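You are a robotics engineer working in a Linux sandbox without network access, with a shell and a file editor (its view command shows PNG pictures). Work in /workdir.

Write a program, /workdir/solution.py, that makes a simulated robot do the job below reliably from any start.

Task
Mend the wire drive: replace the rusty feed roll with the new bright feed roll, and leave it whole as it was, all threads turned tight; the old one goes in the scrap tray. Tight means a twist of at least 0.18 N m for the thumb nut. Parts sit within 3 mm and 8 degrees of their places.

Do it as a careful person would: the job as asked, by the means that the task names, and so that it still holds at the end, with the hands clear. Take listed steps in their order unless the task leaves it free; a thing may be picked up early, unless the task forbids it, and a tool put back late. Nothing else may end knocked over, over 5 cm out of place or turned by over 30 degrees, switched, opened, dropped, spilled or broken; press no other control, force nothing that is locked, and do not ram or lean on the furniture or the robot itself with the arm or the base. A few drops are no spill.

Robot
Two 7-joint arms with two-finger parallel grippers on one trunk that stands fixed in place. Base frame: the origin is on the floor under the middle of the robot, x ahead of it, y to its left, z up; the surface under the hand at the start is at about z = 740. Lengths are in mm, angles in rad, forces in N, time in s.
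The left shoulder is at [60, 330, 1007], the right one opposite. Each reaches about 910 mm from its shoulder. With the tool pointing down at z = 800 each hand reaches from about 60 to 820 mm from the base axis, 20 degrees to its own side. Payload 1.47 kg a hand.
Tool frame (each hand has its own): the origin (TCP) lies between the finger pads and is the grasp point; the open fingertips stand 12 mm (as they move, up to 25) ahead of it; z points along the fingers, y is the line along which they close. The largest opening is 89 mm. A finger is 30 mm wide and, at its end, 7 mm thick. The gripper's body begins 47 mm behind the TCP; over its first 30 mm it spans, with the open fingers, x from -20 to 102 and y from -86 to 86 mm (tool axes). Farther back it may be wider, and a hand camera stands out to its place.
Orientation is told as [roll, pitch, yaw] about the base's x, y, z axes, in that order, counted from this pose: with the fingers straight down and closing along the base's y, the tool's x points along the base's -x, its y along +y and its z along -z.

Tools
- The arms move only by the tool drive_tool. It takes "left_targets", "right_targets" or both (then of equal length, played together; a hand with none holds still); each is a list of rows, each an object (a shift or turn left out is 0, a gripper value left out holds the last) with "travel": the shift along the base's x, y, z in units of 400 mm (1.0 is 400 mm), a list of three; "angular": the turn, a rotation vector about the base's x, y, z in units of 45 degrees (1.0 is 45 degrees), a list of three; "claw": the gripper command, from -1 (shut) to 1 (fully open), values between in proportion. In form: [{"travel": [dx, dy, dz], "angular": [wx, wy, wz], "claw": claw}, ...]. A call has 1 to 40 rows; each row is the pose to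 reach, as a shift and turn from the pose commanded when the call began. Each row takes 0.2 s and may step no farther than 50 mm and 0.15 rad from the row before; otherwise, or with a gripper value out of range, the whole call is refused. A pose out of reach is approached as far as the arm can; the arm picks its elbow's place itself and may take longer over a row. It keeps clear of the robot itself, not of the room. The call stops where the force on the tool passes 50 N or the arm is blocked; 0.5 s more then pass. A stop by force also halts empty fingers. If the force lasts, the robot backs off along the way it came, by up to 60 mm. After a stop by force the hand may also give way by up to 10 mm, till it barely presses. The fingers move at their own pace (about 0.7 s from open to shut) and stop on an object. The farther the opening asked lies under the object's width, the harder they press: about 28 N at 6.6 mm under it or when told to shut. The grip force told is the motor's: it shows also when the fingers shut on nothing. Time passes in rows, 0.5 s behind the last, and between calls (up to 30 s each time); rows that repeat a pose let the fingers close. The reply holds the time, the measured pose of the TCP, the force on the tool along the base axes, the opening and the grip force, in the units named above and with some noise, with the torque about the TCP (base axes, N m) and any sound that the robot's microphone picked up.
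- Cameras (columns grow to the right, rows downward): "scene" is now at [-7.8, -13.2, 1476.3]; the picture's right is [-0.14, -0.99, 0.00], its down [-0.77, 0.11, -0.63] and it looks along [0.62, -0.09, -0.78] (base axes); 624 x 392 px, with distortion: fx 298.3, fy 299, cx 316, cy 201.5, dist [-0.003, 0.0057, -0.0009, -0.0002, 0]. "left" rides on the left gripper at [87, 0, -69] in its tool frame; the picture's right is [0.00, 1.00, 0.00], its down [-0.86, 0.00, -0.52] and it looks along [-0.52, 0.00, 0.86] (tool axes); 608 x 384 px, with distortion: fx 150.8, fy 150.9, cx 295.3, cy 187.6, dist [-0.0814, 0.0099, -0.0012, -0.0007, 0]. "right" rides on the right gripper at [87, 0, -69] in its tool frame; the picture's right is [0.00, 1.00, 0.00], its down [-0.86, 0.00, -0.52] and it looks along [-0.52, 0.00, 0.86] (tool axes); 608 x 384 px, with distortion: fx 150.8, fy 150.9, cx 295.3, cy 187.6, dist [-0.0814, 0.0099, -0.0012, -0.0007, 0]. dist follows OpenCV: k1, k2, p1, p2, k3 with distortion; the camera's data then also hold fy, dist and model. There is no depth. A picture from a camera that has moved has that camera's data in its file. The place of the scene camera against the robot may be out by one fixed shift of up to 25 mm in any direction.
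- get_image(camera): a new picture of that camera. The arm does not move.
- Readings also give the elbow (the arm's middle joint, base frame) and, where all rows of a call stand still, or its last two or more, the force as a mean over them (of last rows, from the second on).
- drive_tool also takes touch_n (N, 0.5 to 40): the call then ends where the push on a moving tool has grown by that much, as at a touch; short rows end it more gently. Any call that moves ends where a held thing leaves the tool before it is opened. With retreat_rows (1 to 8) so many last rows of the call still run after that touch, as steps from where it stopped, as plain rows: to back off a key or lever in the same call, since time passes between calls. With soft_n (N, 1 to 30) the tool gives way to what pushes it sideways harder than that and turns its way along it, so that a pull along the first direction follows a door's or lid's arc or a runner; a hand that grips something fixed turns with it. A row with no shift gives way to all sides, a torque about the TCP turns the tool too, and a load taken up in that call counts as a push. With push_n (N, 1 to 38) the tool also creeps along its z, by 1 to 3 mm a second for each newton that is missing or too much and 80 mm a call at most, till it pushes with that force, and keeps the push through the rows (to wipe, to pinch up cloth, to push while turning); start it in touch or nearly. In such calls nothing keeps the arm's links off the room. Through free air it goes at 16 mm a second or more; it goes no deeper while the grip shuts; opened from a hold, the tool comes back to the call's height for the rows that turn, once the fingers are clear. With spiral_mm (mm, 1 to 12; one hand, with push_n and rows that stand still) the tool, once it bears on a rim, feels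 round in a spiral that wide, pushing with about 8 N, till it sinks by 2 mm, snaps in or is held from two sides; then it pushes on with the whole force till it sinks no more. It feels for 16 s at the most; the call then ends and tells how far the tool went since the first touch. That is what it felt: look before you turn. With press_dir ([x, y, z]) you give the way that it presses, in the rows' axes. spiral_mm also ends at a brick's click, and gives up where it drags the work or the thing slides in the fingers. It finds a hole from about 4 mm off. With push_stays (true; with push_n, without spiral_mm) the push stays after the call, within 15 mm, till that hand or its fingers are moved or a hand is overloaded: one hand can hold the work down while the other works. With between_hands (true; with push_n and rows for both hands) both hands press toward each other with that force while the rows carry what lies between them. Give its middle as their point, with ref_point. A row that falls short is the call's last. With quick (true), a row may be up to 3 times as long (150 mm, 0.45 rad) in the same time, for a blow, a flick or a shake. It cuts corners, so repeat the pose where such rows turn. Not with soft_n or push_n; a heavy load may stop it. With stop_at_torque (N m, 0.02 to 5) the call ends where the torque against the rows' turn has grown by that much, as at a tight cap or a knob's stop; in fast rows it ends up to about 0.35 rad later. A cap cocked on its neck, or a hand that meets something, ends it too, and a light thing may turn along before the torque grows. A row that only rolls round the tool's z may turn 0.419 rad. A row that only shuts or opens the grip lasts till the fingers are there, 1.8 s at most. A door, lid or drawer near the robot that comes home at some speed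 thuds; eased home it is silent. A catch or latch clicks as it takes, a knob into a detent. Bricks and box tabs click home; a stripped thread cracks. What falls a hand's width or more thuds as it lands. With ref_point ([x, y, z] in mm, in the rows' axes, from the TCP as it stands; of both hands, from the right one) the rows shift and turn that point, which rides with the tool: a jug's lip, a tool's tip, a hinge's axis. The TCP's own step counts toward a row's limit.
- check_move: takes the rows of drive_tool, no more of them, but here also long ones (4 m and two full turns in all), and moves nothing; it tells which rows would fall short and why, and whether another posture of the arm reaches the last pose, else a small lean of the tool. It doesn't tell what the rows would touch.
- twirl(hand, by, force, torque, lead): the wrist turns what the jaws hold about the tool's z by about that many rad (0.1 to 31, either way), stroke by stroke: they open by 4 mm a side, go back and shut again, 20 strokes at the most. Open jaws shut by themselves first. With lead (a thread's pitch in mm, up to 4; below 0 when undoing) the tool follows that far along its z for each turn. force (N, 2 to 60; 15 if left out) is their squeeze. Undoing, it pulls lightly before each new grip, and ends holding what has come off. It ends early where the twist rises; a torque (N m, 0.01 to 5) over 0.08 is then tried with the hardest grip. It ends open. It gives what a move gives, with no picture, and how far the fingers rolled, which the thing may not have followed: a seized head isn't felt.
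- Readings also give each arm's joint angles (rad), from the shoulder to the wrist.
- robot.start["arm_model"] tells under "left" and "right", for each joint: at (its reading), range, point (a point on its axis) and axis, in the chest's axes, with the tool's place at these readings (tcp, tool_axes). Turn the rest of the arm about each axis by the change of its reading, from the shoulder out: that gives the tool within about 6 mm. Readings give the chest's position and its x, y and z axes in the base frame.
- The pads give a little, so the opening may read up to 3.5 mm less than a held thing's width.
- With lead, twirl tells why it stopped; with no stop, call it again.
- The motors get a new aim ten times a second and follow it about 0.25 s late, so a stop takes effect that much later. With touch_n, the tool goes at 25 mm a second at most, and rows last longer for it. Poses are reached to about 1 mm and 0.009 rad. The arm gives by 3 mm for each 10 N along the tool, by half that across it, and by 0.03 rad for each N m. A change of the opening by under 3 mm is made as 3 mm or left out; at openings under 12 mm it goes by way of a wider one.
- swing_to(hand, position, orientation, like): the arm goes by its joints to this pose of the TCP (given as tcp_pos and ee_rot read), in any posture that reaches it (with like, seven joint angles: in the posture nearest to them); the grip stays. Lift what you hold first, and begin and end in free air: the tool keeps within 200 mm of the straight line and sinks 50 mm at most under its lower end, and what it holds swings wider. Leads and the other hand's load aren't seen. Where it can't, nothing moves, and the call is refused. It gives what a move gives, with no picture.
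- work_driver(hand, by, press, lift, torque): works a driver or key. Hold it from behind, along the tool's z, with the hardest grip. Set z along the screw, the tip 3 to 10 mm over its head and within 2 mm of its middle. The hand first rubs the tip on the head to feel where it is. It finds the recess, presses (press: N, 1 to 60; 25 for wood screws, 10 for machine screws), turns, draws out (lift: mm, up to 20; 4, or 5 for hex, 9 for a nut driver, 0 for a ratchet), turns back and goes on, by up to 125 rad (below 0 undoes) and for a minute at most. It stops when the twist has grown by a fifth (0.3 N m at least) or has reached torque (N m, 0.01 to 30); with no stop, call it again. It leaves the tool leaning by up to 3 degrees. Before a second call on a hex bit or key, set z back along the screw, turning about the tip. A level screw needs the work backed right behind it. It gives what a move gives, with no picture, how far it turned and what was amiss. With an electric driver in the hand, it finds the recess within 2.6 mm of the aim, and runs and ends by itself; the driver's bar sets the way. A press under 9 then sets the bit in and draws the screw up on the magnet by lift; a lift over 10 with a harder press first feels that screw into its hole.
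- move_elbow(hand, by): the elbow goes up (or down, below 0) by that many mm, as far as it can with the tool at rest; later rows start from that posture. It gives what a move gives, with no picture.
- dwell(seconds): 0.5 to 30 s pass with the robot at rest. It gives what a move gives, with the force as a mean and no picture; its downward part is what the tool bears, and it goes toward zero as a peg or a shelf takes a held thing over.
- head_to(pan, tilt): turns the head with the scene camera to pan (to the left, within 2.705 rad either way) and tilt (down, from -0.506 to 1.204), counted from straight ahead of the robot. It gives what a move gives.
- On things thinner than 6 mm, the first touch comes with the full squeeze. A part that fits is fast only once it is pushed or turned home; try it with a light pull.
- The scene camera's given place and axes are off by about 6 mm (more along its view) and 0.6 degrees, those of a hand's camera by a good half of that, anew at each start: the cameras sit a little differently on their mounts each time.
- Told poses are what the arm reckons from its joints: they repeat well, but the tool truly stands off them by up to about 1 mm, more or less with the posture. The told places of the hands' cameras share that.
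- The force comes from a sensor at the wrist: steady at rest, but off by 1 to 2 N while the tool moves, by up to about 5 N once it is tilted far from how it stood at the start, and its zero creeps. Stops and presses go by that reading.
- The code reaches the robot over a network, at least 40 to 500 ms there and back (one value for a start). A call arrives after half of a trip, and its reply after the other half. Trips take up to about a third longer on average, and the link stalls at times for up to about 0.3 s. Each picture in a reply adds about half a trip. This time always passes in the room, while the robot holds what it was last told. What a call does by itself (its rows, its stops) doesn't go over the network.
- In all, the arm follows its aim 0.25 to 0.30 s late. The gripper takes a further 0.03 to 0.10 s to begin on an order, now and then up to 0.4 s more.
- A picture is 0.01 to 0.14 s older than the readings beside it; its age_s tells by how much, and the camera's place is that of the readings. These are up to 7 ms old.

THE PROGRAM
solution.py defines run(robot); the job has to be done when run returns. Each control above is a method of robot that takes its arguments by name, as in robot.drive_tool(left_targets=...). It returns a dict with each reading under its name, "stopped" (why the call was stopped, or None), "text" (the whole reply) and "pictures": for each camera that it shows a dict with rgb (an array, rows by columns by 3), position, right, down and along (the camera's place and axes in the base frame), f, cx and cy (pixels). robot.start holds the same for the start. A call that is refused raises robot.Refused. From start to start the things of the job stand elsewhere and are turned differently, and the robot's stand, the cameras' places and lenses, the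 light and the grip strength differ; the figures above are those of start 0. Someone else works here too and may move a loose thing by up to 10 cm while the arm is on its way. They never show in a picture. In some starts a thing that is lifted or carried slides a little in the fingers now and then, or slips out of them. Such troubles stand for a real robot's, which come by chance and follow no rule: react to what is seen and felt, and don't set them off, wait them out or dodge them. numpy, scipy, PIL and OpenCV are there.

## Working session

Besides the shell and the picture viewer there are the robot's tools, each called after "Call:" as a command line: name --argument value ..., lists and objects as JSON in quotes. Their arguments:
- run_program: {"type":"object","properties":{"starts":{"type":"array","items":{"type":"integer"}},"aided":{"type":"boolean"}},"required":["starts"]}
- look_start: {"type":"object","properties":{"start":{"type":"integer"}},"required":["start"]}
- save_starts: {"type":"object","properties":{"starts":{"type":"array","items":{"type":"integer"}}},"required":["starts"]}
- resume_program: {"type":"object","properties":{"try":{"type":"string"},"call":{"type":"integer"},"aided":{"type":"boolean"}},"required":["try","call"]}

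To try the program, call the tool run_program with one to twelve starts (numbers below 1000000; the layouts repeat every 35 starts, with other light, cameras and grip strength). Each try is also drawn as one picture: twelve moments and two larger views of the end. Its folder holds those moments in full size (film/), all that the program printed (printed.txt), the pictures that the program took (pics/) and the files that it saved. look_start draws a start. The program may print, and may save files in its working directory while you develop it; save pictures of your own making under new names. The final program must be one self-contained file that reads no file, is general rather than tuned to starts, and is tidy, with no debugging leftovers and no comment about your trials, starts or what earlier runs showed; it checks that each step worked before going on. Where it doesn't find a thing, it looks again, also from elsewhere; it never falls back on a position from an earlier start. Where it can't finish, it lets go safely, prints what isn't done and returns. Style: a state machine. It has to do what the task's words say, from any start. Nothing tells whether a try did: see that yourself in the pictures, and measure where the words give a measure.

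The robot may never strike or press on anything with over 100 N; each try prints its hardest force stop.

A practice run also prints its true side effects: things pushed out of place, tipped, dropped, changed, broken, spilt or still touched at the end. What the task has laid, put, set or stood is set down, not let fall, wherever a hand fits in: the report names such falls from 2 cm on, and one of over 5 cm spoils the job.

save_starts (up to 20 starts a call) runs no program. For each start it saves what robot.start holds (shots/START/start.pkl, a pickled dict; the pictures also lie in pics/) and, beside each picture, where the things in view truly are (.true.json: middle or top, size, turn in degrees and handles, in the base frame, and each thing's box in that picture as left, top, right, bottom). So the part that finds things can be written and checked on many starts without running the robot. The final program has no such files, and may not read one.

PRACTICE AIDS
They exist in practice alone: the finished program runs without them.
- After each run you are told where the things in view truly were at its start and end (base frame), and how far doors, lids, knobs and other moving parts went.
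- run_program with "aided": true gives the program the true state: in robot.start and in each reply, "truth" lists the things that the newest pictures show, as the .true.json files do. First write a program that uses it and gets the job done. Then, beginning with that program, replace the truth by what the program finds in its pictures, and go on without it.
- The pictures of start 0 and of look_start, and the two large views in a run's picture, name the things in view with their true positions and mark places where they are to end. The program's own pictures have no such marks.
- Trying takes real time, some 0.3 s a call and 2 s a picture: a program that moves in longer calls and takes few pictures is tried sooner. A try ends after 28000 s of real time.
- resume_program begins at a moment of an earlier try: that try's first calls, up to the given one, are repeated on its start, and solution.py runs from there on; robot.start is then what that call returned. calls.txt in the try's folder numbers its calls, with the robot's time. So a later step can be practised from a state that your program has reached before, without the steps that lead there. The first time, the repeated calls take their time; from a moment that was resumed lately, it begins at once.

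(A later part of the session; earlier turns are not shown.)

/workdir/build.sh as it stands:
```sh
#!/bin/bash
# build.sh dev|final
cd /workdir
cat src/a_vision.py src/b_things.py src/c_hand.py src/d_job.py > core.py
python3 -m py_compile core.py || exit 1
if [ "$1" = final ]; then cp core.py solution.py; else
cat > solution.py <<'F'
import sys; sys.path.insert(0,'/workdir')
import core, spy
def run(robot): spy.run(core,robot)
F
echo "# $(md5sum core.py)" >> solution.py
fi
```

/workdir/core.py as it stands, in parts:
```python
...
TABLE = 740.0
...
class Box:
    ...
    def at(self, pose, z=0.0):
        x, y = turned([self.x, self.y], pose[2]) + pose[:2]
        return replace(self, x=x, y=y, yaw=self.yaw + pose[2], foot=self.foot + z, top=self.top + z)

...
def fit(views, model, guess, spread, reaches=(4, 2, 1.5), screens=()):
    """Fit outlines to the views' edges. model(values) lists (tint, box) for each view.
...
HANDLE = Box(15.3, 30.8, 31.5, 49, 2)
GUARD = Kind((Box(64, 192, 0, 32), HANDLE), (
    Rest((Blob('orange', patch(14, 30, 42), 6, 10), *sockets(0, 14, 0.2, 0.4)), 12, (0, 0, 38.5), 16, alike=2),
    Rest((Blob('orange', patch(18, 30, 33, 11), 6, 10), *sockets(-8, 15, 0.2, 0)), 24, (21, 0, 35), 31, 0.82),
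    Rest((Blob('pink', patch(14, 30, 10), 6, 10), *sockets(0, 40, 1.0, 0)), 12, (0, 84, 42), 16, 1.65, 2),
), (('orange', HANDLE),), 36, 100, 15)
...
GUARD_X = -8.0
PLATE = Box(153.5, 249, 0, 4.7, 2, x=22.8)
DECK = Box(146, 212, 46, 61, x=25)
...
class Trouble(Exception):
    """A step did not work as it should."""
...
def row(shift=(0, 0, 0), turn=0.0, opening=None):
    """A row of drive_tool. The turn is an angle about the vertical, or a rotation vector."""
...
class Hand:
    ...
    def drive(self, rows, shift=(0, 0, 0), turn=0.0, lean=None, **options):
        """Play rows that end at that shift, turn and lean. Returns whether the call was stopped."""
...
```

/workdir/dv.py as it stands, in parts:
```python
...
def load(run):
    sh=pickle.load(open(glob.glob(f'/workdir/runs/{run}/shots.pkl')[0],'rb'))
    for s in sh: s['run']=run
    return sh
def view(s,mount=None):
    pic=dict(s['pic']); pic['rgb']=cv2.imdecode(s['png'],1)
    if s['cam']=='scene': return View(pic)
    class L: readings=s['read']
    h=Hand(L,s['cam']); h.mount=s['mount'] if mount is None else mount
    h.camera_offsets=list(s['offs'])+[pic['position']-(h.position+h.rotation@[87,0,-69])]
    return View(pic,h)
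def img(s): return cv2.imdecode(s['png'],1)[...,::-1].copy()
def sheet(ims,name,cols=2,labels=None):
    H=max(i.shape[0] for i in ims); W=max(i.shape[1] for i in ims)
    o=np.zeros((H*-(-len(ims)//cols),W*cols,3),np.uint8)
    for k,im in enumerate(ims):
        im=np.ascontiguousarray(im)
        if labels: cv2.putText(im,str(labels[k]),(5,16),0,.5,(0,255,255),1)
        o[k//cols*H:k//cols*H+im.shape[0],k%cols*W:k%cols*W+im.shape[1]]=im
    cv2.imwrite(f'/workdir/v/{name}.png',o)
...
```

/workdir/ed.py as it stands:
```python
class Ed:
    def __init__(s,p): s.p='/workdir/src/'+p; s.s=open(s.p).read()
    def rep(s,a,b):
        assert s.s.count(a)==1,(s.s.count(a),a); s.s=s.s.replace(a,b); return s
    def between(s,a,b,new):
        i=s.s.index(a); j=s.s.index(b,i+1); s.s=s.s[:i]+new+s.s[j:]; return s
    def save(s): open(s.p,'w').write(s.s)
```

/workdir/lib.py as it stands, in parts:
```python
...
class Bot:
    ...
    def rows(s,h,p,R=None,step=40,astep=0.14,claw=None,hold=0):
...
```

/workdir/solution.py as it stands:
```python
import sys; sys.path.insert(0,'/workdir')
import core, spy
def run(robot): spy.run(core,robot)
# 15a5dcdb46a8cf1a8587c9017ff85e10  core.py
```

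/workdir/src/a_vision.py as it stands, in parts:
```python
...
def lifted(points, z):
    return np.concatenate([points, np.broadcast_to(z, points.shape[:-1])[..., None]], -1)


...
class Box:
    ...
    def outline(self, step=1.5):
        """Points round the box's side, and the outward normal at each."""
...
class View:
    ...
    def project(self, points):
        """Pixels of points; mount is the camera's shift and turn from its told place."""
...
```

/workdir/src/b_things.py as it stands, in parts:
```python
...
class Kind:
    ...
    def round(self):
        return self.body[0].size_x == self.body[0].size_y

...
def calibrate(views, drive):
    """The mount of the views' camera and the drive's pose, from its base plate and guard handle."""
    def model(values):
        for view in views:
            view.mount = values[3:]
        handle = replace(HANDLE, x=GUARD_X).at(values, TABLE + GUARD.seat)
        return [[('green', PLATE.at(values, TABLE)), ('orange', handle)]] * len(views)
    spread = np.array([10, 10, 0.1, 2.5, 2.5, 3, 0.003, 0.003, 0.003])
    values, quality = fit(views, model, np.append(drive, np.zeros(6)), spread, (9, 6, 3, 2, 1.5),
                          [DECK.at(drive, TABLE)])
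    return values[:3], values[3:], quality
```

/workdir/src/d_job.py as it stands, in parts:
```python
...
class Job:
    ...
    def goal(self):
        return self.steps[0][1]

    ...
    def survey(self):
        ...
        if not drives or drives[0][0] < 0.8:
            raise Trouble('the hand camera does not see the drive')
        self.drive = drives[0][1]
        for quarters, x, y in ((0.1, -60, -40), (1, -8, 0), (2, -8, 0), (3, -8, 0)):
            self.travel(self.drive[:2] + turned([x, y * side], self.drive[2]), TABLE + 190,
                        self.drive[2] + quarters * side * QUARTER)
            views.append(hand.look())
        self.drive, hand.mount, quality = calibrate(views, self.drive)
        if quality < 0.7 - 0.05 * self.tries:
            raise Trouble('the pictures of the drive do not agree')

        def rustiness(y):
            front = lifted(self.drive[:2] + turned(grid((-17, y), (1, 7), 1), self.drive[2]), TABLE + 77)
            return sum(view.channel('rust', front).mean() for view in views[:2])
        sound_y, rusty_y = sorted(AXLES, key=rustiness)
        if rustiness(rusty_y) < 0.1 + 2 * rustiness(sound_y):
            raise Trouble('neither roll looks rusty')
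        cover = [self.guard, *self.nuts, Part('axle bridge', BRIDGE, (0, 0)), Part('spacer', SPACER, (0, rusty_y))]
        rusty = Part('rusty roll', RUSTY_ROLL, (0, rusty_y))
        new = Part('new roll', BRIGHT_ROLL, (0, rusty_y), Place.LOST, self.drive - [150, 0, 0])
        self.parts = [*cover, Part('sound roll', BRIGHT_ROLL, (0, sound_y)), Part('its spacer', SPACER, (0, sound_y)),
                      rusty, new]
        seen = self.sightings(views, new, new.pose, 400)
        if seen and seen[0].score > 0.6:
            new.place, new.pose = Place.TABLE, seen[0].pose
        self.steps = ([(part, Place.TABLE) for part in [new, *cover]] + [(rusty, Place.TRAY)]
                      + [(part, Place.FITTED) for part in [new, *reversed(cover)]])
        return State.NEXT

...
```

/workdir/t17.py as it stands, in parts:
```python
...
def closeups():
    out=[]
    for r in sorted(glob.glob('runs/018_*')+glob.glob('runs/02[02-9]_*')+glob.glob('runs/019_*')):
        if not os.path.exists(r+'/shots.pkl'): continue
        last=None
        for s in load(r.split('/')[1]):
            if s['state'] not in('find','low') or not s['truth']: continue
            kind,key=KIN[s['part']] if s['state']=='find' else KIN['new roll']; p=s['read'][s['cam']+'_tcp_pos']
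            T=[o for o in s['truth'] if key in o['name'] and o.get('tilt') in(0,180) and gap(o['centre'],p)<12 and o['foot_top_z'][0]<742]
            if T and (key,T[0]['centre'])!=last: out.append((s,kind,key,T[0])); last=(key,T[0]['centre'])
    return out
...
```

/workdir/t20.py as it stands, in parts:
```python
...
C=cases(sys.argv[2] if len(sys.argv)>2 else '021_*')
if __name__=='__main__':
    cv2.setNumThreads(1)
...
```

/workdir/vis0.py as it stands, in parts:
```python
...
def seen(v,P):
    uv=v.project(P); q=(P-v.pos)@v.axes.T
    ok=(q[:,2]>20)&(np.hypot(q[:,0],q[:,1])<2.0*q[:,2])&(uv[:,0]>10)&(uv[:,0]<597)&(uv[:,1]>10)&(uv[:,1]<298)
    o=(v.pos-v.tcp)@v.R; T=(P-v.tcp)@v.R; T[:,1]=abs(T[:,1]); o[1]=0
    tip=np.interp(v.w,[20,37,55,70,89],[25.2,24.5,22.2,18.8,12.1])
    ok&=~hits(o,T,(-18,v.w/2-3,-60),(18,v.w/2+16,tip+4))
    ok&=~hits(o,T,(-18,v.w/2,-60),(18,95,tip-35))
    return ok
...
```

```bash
            hand.drive(turning_rows(high - low), turn=high - low, stop_at_torque=0.1)
        else:
            raise Trouble(f'the {nut.name} does not take its thread')
        hand.line(np.append(self.felt_axles[nut], hand.aim[2]))
        twist = 0
        while twist < TIGHT_ENOUGH and total < 2 * THREAD:
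            low, high = hand.wrist_limits()
            self.regrip(high)
            sink = (low - high) * PITCH
            stopped = hand.drive(turning_rows(low - high, sink), (0, 0, sink), low - high, stop_at_torque=0.15)
            total += high - hand.yaw
            if stopped:
                twist = self.tighten()
        print(f'The {nut.name} was turned by {total:.0f} rad, with {twist:.2f} N m at the end.')
        if twist < TIGHT_ENOUGH or total < 0.8 * THREAD:
            hand.release(Place.DRIVE)
            raise Trouble(f'the {nut.name} is not tight on the bridge')
        hand.release(Place.FITTED)
        return State.NEXT

    def snap(self):
        """Press the seated guard until it snaps onto its pins."""
        hand = self.hand
        for force in (32, 35, 38):
            if 'snap' in hand.press(force, [row()] * 12) or self.holds():
                hand.release(Place.FITTED)
                return State.NEXT
        raise Trouble('the guard does not snap home')

    def finish(self):
        if self.drive is not None and self.tray is not None:
            self.withdraw()
        return State.END

    # The states for when something has gone wrong.

    def recover(self):
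        """Get the hand free after a trouble, to try the step again."""
        hand, part = self.hand, self.part
        if not self.steps:
            return State.LOCATE if self.steps is None else State.FINISH
        if not hand.load and hand.width < part.kind.upright.width:
            hand.grip(part.kind.opening)
        above = hand.within_reach(hand.aim, np.clip(TABLE + 170, hand.aim[2], hand.aim[2] + 60))
        if hand.feel(above, 15) and hand.load:
            self.lose(part)
            hand.release(Place.LOST)
            return State.RECOVER
        return State.NEXT if not hand.load else State.SET_DOWN if hand.askew else State.LAY

    def search(self):
        """Feel for a lost part on its axle if it was lost there, else look for it, farther and farther afield."""
        part, home = self.part, self.home(self.part)
        if gap(part.pose, home) < 40 and not part.misses:
            part.misses.append(home)
            return State.UNSCREW if part.kind is NUT else State.TAKE_OFF
        stations = [self.drive[:2] + step for step in product((-50, -270), (0, 270, -270, 520, -520))]
        best, looked = None, []
        for count, station in enumerate([part.pose, *sorted(stations, key=lambda point: gap(point, part.pose))]):
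            for glimpse in self.sightings(self.look_round(station, TABLE + 200), part, station, 230, True)[:6]:
                if all(gap(glimpse.pose, point) > 30 for point in looked) and not (best and best.score > 0.85):
                    looked.append(glimpse.pose)
                    views = self.look_round(glimpse.pose, glimpse.z + part.kind.height + 75)
                    for seen in self.sightings(views, part, glimpse.pose, 35, True)[:1]:
                        if not best or seen.score > best.score:
                            best = self.examine(views, part, seen)
            if best and best.score > max(0.5, 0.7 - 0.07 * count):
                return self.take_note(part, best)
        self.troubles[part] += 3
        raise Trouble(f'the {part.name} is not to be found')

    def examine(self, views, part, seen):
        """Measure a part that seems to lie flat; a nut's rim is lower when it is upside down."""
        if seen.rest is not part.kind.upright:
            return seen
        pose, z, quality = measure(views, part.kind, seen.pose, seen.z, 6)
        if quality < 0.45:
            return seen
        if part.kind is NUT and z < TABLE - NUT_RIM.foot / 2:
            return replace(seen, rest=NUT_HEADLONG, pose=pose, z=TABLE)
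        return replace(seen, pose=pose, z=z)

    def take_note(self, part, seen):
        """Note where and how a lost part has been found."""
        part.pose, part.seen, part.place = seen.pose, seen, Place.ASTRAY
        self.use(self.hand_for(seen.pose, self.hand))
        if self.goal is Place.TRAY and TRAY.at(self.tray).distance(seen.pose) < -10:
            part.place = Place.TRAY
        elif (seen.rest is part.kind.upright and abs(seen.z - TABLE) < 3.5
              and not part.missed_at(seen.pose) and self.plan_pick(part)[1] > 8):
            part.place = Place.TABLE
        return State.NEXT

    def rescue(self):
        """Take up a part that lies astray."""
        hand, part, seen = self.hand, self.part, self.part.seen
        part.place = Place.LOST
        part.misses.append(seen.pose)
        tcp, yaw, pitch, opening, turn = self.plan_rescue(part)
        lean = pitched(yaw, pitch)
        axis = attitude(yaw, lean).apply([0, 0, -1])
        above = tcp + axis * max(TABLE + 160 - tcp[2], 45) / axis[2]
        self.travel(hand.within_reach(above, above[2]), above[2], yaw, opening)
        hand.go(above, lean=lean)
        if hand.feel(tcp, 4) and np.linalg.norm(hand.position - tcp) > 9:
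            raise Trouble(f'the fingers met something above the {part.name}')
        hand.grasp(part, askew=True)
        hand.load_offset = turned(seen.pose[:2] - tcp[:2], -yaw) * [0, 1]
        on_edge = not seen.rest.turn and not part.kind.round and hand.width < seen.rest.width - 8
        self.righting = (pitch + turn, 0.45 * on_edge)
        if hand.feel(above, 10):
            self.lose(part)
            hand.release(Place.LOST)
            part.misses.append(seen.pose)
            raise Trouble(f'the {part.name} is caught')
        return State.SET_DOWN

    def set_down(self):
        """Put a part that is held askew on a free spot, turned as far toward upright as the hand allows."""
        hand, part = self.hand, self.part
        pitch, tip = self.righting
        yaw = self.drive[2] + hand.side * (np.pi if pitch > 0.6 else QUARTER)
        low = np.append(-turned(hand.load_offset, yaw), TABLE + FINGER)
        pose = self.free_spot(part, {hand}, hand_points(60, low, yaw, pitch))
        self.bring(pose, TABLE - hand.load_box.foot + 25, yaw)
        hand.go(hand.aim, lean=turned([tip, pitch], yaw))
        hand.feel_to(TABLE + 15, 3)
        self.lose(part)
        hand.release(Place.LOST)
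        hand.feel(hand.aim - 50 * hand.axis + [0, 0, 10], 10)
        return State.NEXT

    def give_up(self):
        """Let go of a held part on whatever is under it, and raise the hand."""
        hand = self.hand
        if hand.load:
            hand.feel_to(TABLE + 15, 3)
            hand.release(Place.LOST)
        if not hand.parked:
            hand.feel(hand.within_reach(hand.aim, max(hand.aim[2], TABLE + 170)), 15)
        return State.FINISH


def run(robot):
    Job(robot).run()
E
./build.sh dev && python3 - <<'E'
from ed import Ed
import re
s=open('/workdir/spy.py').read()
s=s.replace("spy.say('   offset %.2f'%job.hand.load_offset)","spy.say('   offset',job.hand.load_offset)")
s=s.replace("            return out\n        setattr(job,name,g)","            if name=='search' and job.part.seen: spy.say('   seen',show(job,job.part.seen),job.part.place.name); print('  seen',spy.n,show(job,job.part.seen),job.part.place.name)\n            return out\n        setattr(job,name,g)")
s=s.replace("def make(core,robot):","""def show(job,s):
    R=job.part.kind.rests; return '%.2f r%s %s y%.0f z%.1f'%(s.score,[r is s.rest for r in R].index(True) if any(r is s.rest for r in R) else 'H',(s.pose[:2]-job.drive[:2]).round().astype(int).tolist(),np.degrees(s.pose[2]),s.z-740)
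def make(core,robot):""")
s=s.replace("    for st in core.State:","""    sig=job.sightings
    def sightings(*a):
        t=time.time(); out=sig(*a); spy.say('   sightings %.0fs:'%(time.time()-t),' | '.join(show(job,s) if job.steps else '%.2f %s'%(s.score,s.pose) for s in out[:5])); return out
    job.sightings=sightings
    pr=job.plan_rescue
    def plan(part):
        t=time.time(); out=pr(part); spy.say('   plan %.0fs'%(time.time()-t),out); return out
    job.plan_rescue=plan
    for st in core.State:""")
open('/workdir/spy.py','w').write(s)
E
cat > t22.py <<'E'
# survey offline: calibration, new roll
from dv import *
import sys,time
for r in sorted(sum((glob.glob('runs/'+p) for p in sys.argv[1:]),[])):
    try: sh=load(r.split('/')[1])
    except Exception: continue
    sv=[s for s in sh if s['state']=='survey'][:5]
    if len(sv)<5: continue
    R=[o['centre'] for s in sh for o in (s['truth'] or []) if 'bright' in o['name'] and o['centre'][2]<760]
    vs=[view(s) for s in sv]
    d,m,q=calibrate(vs,sv[-1]['drive'])
    class Rb: start={}
    j=Job(Rb); j.drive=d; j.tray=sv[0]['tray']
    new=Part('new roll',BRIGHT_ROLL,(0,-33),Place.LOST,d-[150,0,0]); t=time.time()
    f=j.sightings(vs,new,new.pose,400)
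    print(r[-7:],'q%.2f'%q,(np.array(R[0][:2])-d[:2]).round() if R else None,['%.2f e%.0f'%(s.score,gap(s.pose,R[0]) if R else -1) for s in f[:3]])
E
python3 t22.py '018_*' '020_*' '021_*'
```

```text
_start1 q0.99 [-183.  134.] ['1.32 e4']
start10 q1.00 [  7. 223.] ['1.43 e2', '0.56 e115', '0.45 e538']
start12 q0.97 [-201.   50.] ['1.20 e2', '0.60 e23']
start14 q0.97 [ 88. 236.] ['1.29 e0', '0.60 e24', '0.32 e445']
start24 q0.97 [-82.  49.] ['1.47 e1', '0.35 e117', '0.31 e297']
_start3 q0.91 [-139.  -67.] ['1.43 e1', '0.37 e19', '0.35 e250']
start10 q0.99 [  8. 224.] ['1.54 e2', '0.59 e24', '0.38 e365']
start12 q0.88 [-201.   50.] ['1.21 e2', '0.67 e25']
start14 q1.00 [ 88. 236.] ['1.27 e2', '0.52 e24', '0.38 e530']
_start3 q0.92 [-139.  -67.] ['1.41 e1', '0.34 e250', '0.32 e240']
start35 q1.00 [-131.   89.] ['1.34 e3']
start37 q0.87 [-163.  111.] ['1.27 e1', '0.69 e26', '0.32 e364']
start38 q0.90 [-141.  -66.] ['1.38 e1', '0.36 e239', '0.35 e23']
start40 q0.98 [-31. 196.] ['1.37 e1', '0.68 e25']
start42 q0.96 [ 18. 268.] ['1.56 e3', '0.62 e26', '0.36 e424']
start43 q0.99 [-188.  157.] ['1.34 e2', '0.77 e24', '0.34 e108']
start46 q0.90 [-150.   51.] ['1.47 e1', '0.37 e133', '0.31 e188']
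start48 q0.99 [-171.  150.] ['1.34 e3', '0.74 e25', '0.34 e398']
start70 q0.99 [-130.   90.] ['1.42 e3', '0.30 e92']
start71 q1.00 [-183.  134.] ['1.33 e2', '0.70 e27']
start72 q0.98 [-163.  111.] ['1.34 e1', '0.71 e26', '0.36 e98']
start73 q1.00 [-140.  -67.] ['1.34 e1', '0.36 e242', '0.36 e248']
start74 q1.00 [-83. 220.] ['1.43 e1', '0.64 e24', '0.32 e163']
start75 q0.95 [-32. 196.] ['1.30 e2', '0.64 e23']
start76 q0.91 [-183.  191.] ['1.38 e3', '0.72 e26', '0.33 e106']
start77 q0.99 [ 16. 267.] ['1.22 e1', '0.66 e25', '0.34 e140']
start78 q1.00 [-187.  158.] ['1.33 e1', '0.78 e26', '0.32 e108']
start79 q0.91 [-72. 192.] ['1.44 e0', '0.61 e24', '0.31 e169']
start80 q0.89 [  8. 222.] ['1.52 e3', '0.64 e22', '0.35 e365']
start81 q0.69 [-144.   57.] ['0.88 e6', '0.30 e283']
```

```bash
cd /workdir && cat > t23.py <<'E'
from dv import *
sh=load('021_start81'); sv=[s for s in sh if s['state']=='survey']
print([ (o['name'],o.get('centre'),o.get('yaw')) for o in sv[0]['truth']][:4])
for part in (sv[:5],sv[5:10]):
    vs=[view(s) for s in part]; d,m,q=calibrate(vs,part[-1]['drive']); print(part[-1]['drive'],d,m[:3],m[3:]*57.3,q)
vs=[view(s) for s in sv[:5]]; d,m,q=calibrate(vs,sv[4]['drive']); ims=[]
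for s,v in zip(sv,vs):
    im=img(s)
    for b in (PLATE.at(d,TABLE),replace(HANDLE,x=GUARD_X).at(d,840)):
        for u in v.project(lifted(b.outline(4)[0],b.top)): cv2.circle(im,(int(u[0]),int(u[1])),0,(0,255,255),-1)
    ims.append(im[:,100:500])
sheet(ims,'a',3)
E
python3 t23.py
```

```text
[('bright feed roll', [618.0, 83.0, 817.0], -90.0), ('bright feed roll', [469.0, 103.0, 747.0], -97.0), ('axle bridge', [618.0, 50.0, 841.0], -90.0), ('thumb nut', [618.0, 83.0, 853.0], -90.0)]
[608.  46.   0.] [612.77  45.67  -0.  ] [-1.42 -1.51 10.82] [-0.15 -0.14 -0.13] 0.6925110132158591
[614.    46.    -0.04] [617.55  50.67  -0.  ] [ 2.57  2.57 12.71] [-0.26 -0.23 -0.11] 0.9089184060721063
```

View /workdir/v/a.png

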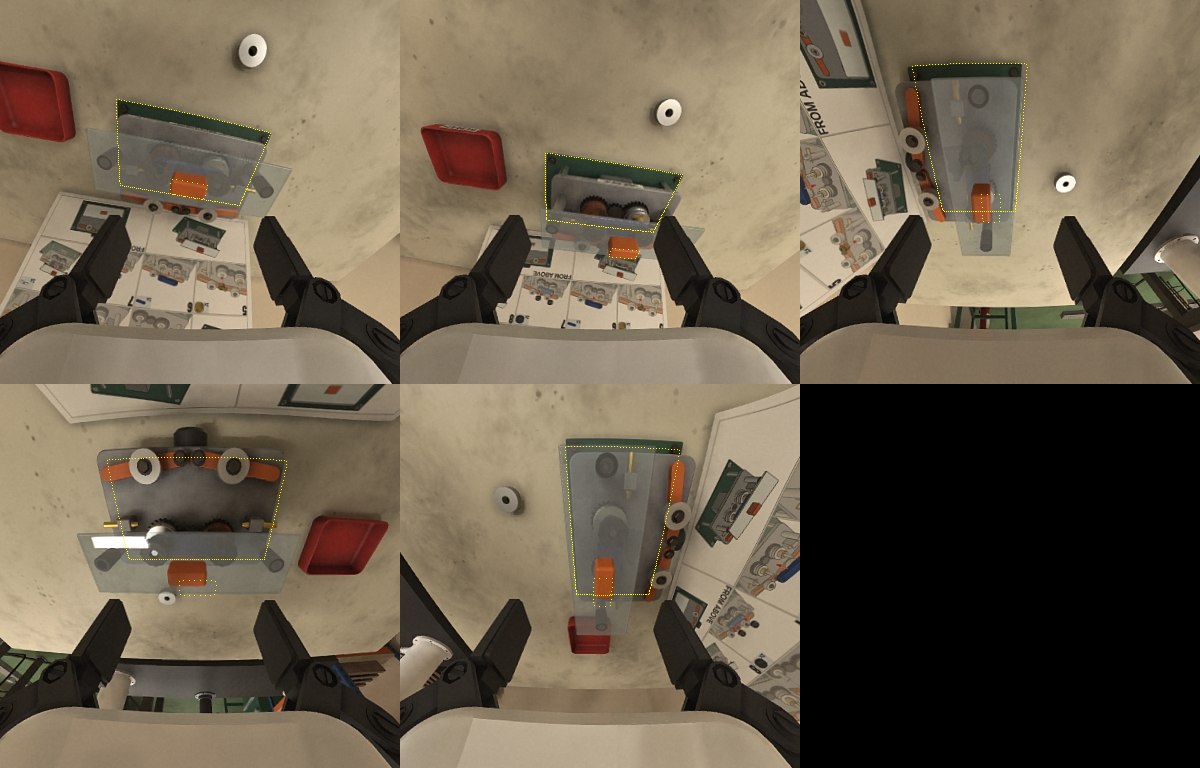

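```bash
cd /workdir && cat > t24.py <<'E'
from dv import *
import sys,time
from multiprocessing import Pool
def cal(views,drive,mount,spread,reaches):
    def model(values):
        for view in views: view.mount = values[3:]
        handle = replace(HANDLE, x=GUARD_X).at(values, TABLE + GUARD.seat)
        return [[('green', PLATE.at(values, TABLE)), ('orange', handle)]] * len(views)
    return fit(views, model, np.append(drive, mount), np.array(spread), reaches,[DECK.at(drive, TABLE)])
def one(r):
    sh=load(r.split('/')[1]); sv=[s for s in sh if s['state']=='survey'][:5]
    T=[np.array(o['centre'][:2]) for o in sv[0]['truth'] if 'bridge' in o['name']]
    if len(sv)<5 or not T: return ''
    vs=[view(s) for s in sv]; out=[]
    for sp,re in (([10,10,.1,2.5,2.5,3,.003,.003,.003],(9,6,3,2,1.5)),([10,10,.1,3,3,5,.003,.003,.003],(14,10,7,5,3,2,1.5))):
        v,q=cal(vs,sv[-1]['drive'],np.zeros(6),sp,re); out.append('q%.2f e%s m%s'%(q,(v[:2]-T[0]).round(1),v[3:6].round(0)))
    return r[-2:]+' '+' | '.join(out)
if __name__=='__main__':
    cv2.setNumThreads(1)
    with Pool(2) as p: print('\n'.join(p.map(one,sorted(glob.glob('runs/02[01]_*')+glob.glob('runs/019_*')))))
E
python3 t24.py
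```

```text
multiprocessing.pool.RemoteTraceback: 
"""
Traceback (most recent call last):
  File "/workdir/t24.py", line 12, in one
    T=[np.array(o['centre'][:2]) for o in sv[0]['truth'] if 'bridge' in o['name']]
                                          ~~^^^
IndexError: list index out of range
"""

The above exception was the direct cause of the following exception:

Traceback (most recent call last):
  File "/workdir/t24.py", line 20, in <module>
    with Pool(2) as p: print('\n'.join(p.map(one,sorted(glob.glob('runs/02[01]_*')+glob.glob('runs/019_*')))))
                                       ~~~~~^^^^^^^^^^^^^^^^^^^^^^^^^^^^^^^^^^^^^^^^^^^^^^^^^^^^^^^^^^^^^^^^
IndexError: list index out of range
```

```bash
cd /workdir && sed -i "s/^    T=\[np.array(o\['centre'\]\[:2\]) for o in sv\[0\]/    if len(sv)<5: return ''\n&/; s/+glob.glob('runs\/019_\*')//" t24.py && python3 t24.py
```

```text
10 q0.99 e[-0.9 -0.4] m[-1.  1. -2.] | q0.99 e[-0.9 -0.4] m[-1.  1. -2.]
12 q0.88 e[-0.5  0.5] m[-3.  3. -2.] | q0.88 e[-0.5  0.5] m[-3.  3. -2.]
14 q1.00 e[-0.4  0.8] m[ 0. -3. -4.] | q0.99 e[-0.4  0.8] m[ 0. -3. -4.]
t3 q0.92 e[-1.2  0.8] m[-3.  2.  0.] | q0.92 e[-1.2  0.8] m[-3.  2.  0.]
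35 q1.00 e[-0.2 -0.4] m[ 4. -2.  6.] | q1.00 e[-0.2 -0.4] m[ 4. -2.  6.]
37 q0.87 e[-0.7 -0. ] m[4. 1. 8.] | q0.86 e[-0.8 -0. ] m[4. 1. 8.]
38 q0.90 e[ 0.7 -1.2] m[-2.  3.  1.] | q0.90 e[ 0.7 -1.2] m[-2.  3.  1.]
40 q0.98 e[-0.6 -0.3] m[-3. -2.  2.] | q0.98 e[-0.6 -0.3] m[-3. -2.  2.]
42 q0.96 e[-0.8 -0.2] m[ 2.  1. -8.] | q0.97 e[-0.8 -0.2] m[ 2.  1. -8.]
43 q0.99 e[-0.4  0.2] m[ 4. -2. -8.] | q0.99 e[-0.4  0.3] m[ 4. -2. -8.]
46 q0.90 e[0.6 2.2] m[-0.  7. -5.] | q0.90 e[0.6 2.2] m[-0.  7. -5.]
48 q0.99 e[0.8 0.7] m[-1.  1.  1.] | q0.99 e[0.8 0.7] m[-1.  1.  1.]
70 q0.99 e[-0.7 -0.4] m[-2.  0. -1.] | q0.99 e[-0.7 -0.4] m[-2.  0. -1.]
71 q1.00 e[-0.2  0.2] m[ 1. -1.  2.] | q1.00 e[-0.3  0.2] m[ 1. -1.  2.]
72 q0.98 e[-0.9 -0.1] m[-1. -2.  5.] | q0.98 e[-0.9 -0.1] m[-1. -2.  5.]
73 q1.00 e[-0.2  1.5] m[ 1. -0. -3.] | q0.99 e[-0.2  1.5] m[ 1. -0. -3.]
74 q1.00 e[-0.1  0.3] m[-0.  1. -1.] | q1.00 e[-0.1  0.3] m[-0.  1. -1.]
75 q0.95 e[ 0.1 -0. ] m[1. 2. 0.] | q0.94 e[ 0.1 -0. ] m[1. 2. 0.]
76 q0.91 e[-0.8  0.3] m[-1.  1.  2.] | q0.91 e[-0.8  0.3] m[-1.  1.  2.]
77 q0.99 e[-0.3  0.9] m[ 1.  1. -4.] | q1.00 e[-0.3  0.9] m[ 1.  1. -4.]
78 q1.00 e[-0.6 -0.9] m[ 5. -1.  2.] | q1.00 e[-0.6 -0.9] m[ 5. -1.  2.]
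79 q0.91 e[-1.9 -0.4] m[ 1.  4. -3.] | q0.91 e[-1.9 -0.4] m[ 1.  4. -3.]
80 q0.89 e[-1.4  2.2] m[-4.  0.  4.] | q0.89 e[-1.4  2.2] m[-4.  0.  4.]
81 q0.69 e[-5.2 -4.3] m[-1. -2. 11.] | q0.85 e[-0.9  0.6] m[ 3.  3. 13.]
```

```bash
cd /workdir && python3 - <<'E'
from ed import Ed
Ed('b_things.py').rep("[10, 10, 0.1, 2.5, 2.5, 3, 0.003","[10, 10, 0.1, 3, 3, 5, 0.003").rep("(9, 6, 3, 2, 1.5)","(14, 10, 7, 5, 3, 2, 1.5)").save()
Ed('d_job.py').rep("quality < 0.7 - 0.05 * self.tries","quality < 0.78 - 0.03 * self.tries").rep("if seen and seen[0].score > 0.6:","if seen and seen[0].score > 0.8:").save()
E
cat > drop2.py <<'E'
"""experiment: the fingers let go at random moments; the program has to cope"""
import sys; sys.path.insert(0,'/workdir')
import core, spy, numpy as np
from core import *
def run(robot):
    rng=np.random.default_rng(int(abs(robot.start['left_tcp_pos'][0]*1000+robot.start['right_tcp_pos'][1]*77))%100000+SEED)
    def prepare(sp,job):
        done=set(); real=sp.r
        class R:
            def __getattr__(s,name): return getattr(real,name)
            def drive_tool(s,**k):
                hand=job.hand; key=hand.name+'_targets'; rows=k[key]
                if job.steps and STOP and job.part.name==STOP[0] and job.goal.name==STOP[1]: job.steps.clear(); raise Trouble('end of experiment')
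                if not hand.load or hand.askew or len(k)>1 or sp.state not in('lay','seat','scrap') or len(rows)<8: return real.drive_tool(**k)
                tag=(hand.load.name,job.goal.name)
                if tag in done or not any(w in ' '.join(tag) for w in WHAT): return real.drive_tool(**k)
                done.add(tag)
                P=np.array([hand.aim+np.array(r['travel'])*400 for r in rows])
                w=np.where(P[:,2]>850,1.0,0.25)*np.r_[1,np.linalg.norm(np.diff(P,axis=0),axis=1)>3]; i=rng.choice(len(rows),p=w/w.sum())
                back=rng.uniform(0,1); prev=np.array(rows[i-1]['travel']) if i else np.zeros(3)
                last=dict(rows[i],travel=list(np.array(rows[i]['travel'])*(1-back)+prev*back))
                if i: last['angular']=list(np.array(rows[i]['angular'])*(1-back)+np.array(rows[i-1]['angular'])*back)
                else: last['angular']=[0,0,0]
                op=(hand.width+9)/44.4-1; new=[dict(r) for r in rows[:i]]+[dict(last,claw=op)]*2
                real.drive_tool(**{key:new}); r=dict(real.drive_tool(**{key:[row(opening=0)]})); r['stopped']='the held thing left the tool'
                print('DROP',tag[0],tag[1][:3],(np.array(r[hand.name+'_tcp_pos'])-[*job.drive[:2],740]).round().astype(int).tolist(),sp.n)
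                return r
        sp.r=R()
    spy.run(core,robot,prepare)
E
./build.sh dev
```

```text
(no output)
```

Call:
run_program --starts '[40,35]' --aided true

```text
start 40: the program ran to its end; ended at 738 s after 316 calls; force stops 0; side effects: none; picture: runs/022_start40/film.png
truly, at the start (base frame, mm): bright feed roll middle [618.0, 133.0, 817.0], turned -90.0 degrees; bright feed roll middle [586.0, 296.0, 747.0], turned -141.0 degrees; axle bridge middle [618.0, 100.0, 841.0], turned -90.0 degrees; thumb nut middle [618.0, 133.0, 853.0], turned -90.0 degrees; thumb nut middle [618.0, 67.0, 853.0], turned -90.0 degrees; finger guard middle [610.0, 100.0, 865.0], turned -90.0 degrees; rusty feed roll middle [618.0, 67.0, 817.0], turned -90.0 degrees; scrap top [588.0, -160.0, 744.0], turned -90.0 degrees; scrap tray middle [588.0, -160.0, 755.0], turned -90.0 degrees
truly, at the end (base frame, mm): bright feed roll middle [618.0, 133.0, 817.0], turned -90.0 degrees; brass spacer middle [618.0, 133.0, 830.0], turned -90.0 degrees; bright feed roll middle [618.0, 67.0, 817.0], turned -126.0 degrees; brass spacer middle [619.0, 67.0, 830.0], turned -90.0 degrees; axle bridge middle [619.0, 100.0, 841.0], turned -90.0 degrees; thumb nut middle [618.0, 133.0, 853.0], turned 171.0 degrees; thumb nut middle [618.0, 67.0, 853.0], turned 172.0 degrees; finger guard middle [610.0, 100.0, 865.0], turned -90.0 degrees; rusty feed roll middle [592.0, -163.0, 751.0], turned -45.0 degrees; scrap top [588.0, -160.0, 744.0], turned -90.0 degrees; scrap tray middle [588.0, -160.0, 755.0], turned -90.0 degrees
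left: 0

start 35: the program ran to its end; ended at 708 s after 342 calls; force stops 0; side effects: none; picture: runs/022_start35/film.png
truly, at the start (base frame, mm): bright feed roll middle [618.0, 83.0, 817.0], turned -90.0 degrees; bright feed roll middle [487.0, 139.0, 747.0], turned -28.0 degrees; axle bridge middle [618.0, 50.0, 841.0], turned -90.0 degrees; thumb nut middle [618.0, 83.0, 853.0], turned -90.0 degrees; thumb nut middle [618.0, 17.0, 853.0], turned -90.0 degrees; finger guard middle [610.0, 50.0, 865.0], turned -90.0 degrees; rusty feed roll middle [618.0, 17.0, 817.0], turned -90.0 degrees; scrap top [588.0, -210.0, 744.0], turned -90.0 degrees
truly, at the end (base frame, mm): bright feed roll middle [618.0, 83.0, 817.0], turned -90.0 degrees; brass spacer middle [618.0, 83.0, 830.0], turned -90.0 degrees; bright feed roll middle [619.0, 17.0, 817.0], turned 25.0 degrees; brass spacer middle [618.0, 17.0, 830.0], turned -90.0 degrees; axle bridge middle [619.0, 50.0, 841.0], turned -90.0 degrees; thumb nut middle [618.0, 83.0, 853.0], turned -153.0 degrees; thumb nut middle [618.0, 17.0, 853.0], turned -159.0 degrees; finger guard middle [610.0, 50.0, 865.0], turned -90.0 degrees; rusty feed roll middle [585.0, -213.0, 751.0], turned -90.0 degrees; scrap top [588.0, -210.0, 744.0], turned -90.0 degrees; scrap tray middle [588.0, -210.0, 755.0], turned -90.0 degrees
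!! 18 take_off the finger guard has left the fingers
!! 176 seat the new roll has left the fingers
  seen 195 1.42 r0 [-106, -26] y-90 z-0.8 TABLE
left: 0
```

```bash
cd /workdir && rm -rf src_v2 && cp -r src src_v2 && ./build.sh final
```

```text
(no output)
```

Call:
run_program --starts '[104]'

```text
start 104: the program ran to its end; ended at 662 s after 312 calls; force stops 0; side effects: none; picture: runs/023_start104/film.png
truly, at the start (base frame, mm): bright feed roll middle [618.0, 33.0, 817.0], turned -90.0 degrees; bright feed roll middle [628.0, 186.0, 747.0], turned 98.0 degrees; axle bridge middle [618.0, 0.0, 841.0], turned -90.0 degrees; thumb nut middle [618.0, 33.0, 853.0], turned -90.0 degrees; thumb nut middle [618.0, -33.0, 853.0], turned -90.0 degrees; finger guard middle [610.0, 0.0, 865.0], turned -90.0 degrees; rusty feed roll middle [618.0, -33.0, 817.0], turned -90.0 degrees; scrap top [588.0, -260.0, 744.0], turned -90.0 degrees; scrap tray middle [588.0, -260.0, 755.0], turned -90.0 degrees
truly, at the end (base frame, mm): bright feed roll middle [618.0, 33.0, 817.0], turned -90.0 degrees; brass spacer middle [618.0, 33.0, 830.0], turned -90.0 degrees; bright feed roll middle [618.0, -33.0, 817.0], turned 143.0 degrees; brass spacer middle [618.0, -33.0, 830.0], turned -90.0 degrees; axle bridge middle [619.0, 0.0, 841.0], turned -90.0 degrees; thumb nut middle [618.0, 33.0, 853.0], turned 172.0 degrees; thumb nut middle [618.0, -33.0, 853.0], turned 175.0 degrees; finger guard middle [610.0, 0.0, 865.0], turned -90.0 degrees; rusty feed roll middle [589.0, -258.0, 751.0], turned -45.0 degrees; scrap top [588.0, -260.0, 744.0], turned -90.0 degrees; scrap tray middle [588.0, -260.0, 755.0], turned -90.0 degrees
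Done: new roll, table.
Done: finger guard, table.
Done: left thumb nut, table.
Done: right thumb nut, table.
Done: axle bridge, table.
Done: spacer, table.
Done: rusty roll, tray.
Done: new roll, fitted.
Done: spacer, fitted.
Done: axle bridge, fitted.
The right thumb nut was turned by 38 rad, with 0.34 N m at the end.
Done: right thumb nut, fitted.
The left thumb nut was turned by 38 rad, with 0.34 N m at the end.
Done: left thumb nut, fitted.
Done: finger guard, fitted.
```

```bash
cd /workdir && ./build.sh dev && (echo "SEED=1; WHAT=['TABLE','TRAY','new roll']; STOP=('spacer','FITTED')"; cat drop2.py) > solution.py
```

```text
(no output)
```

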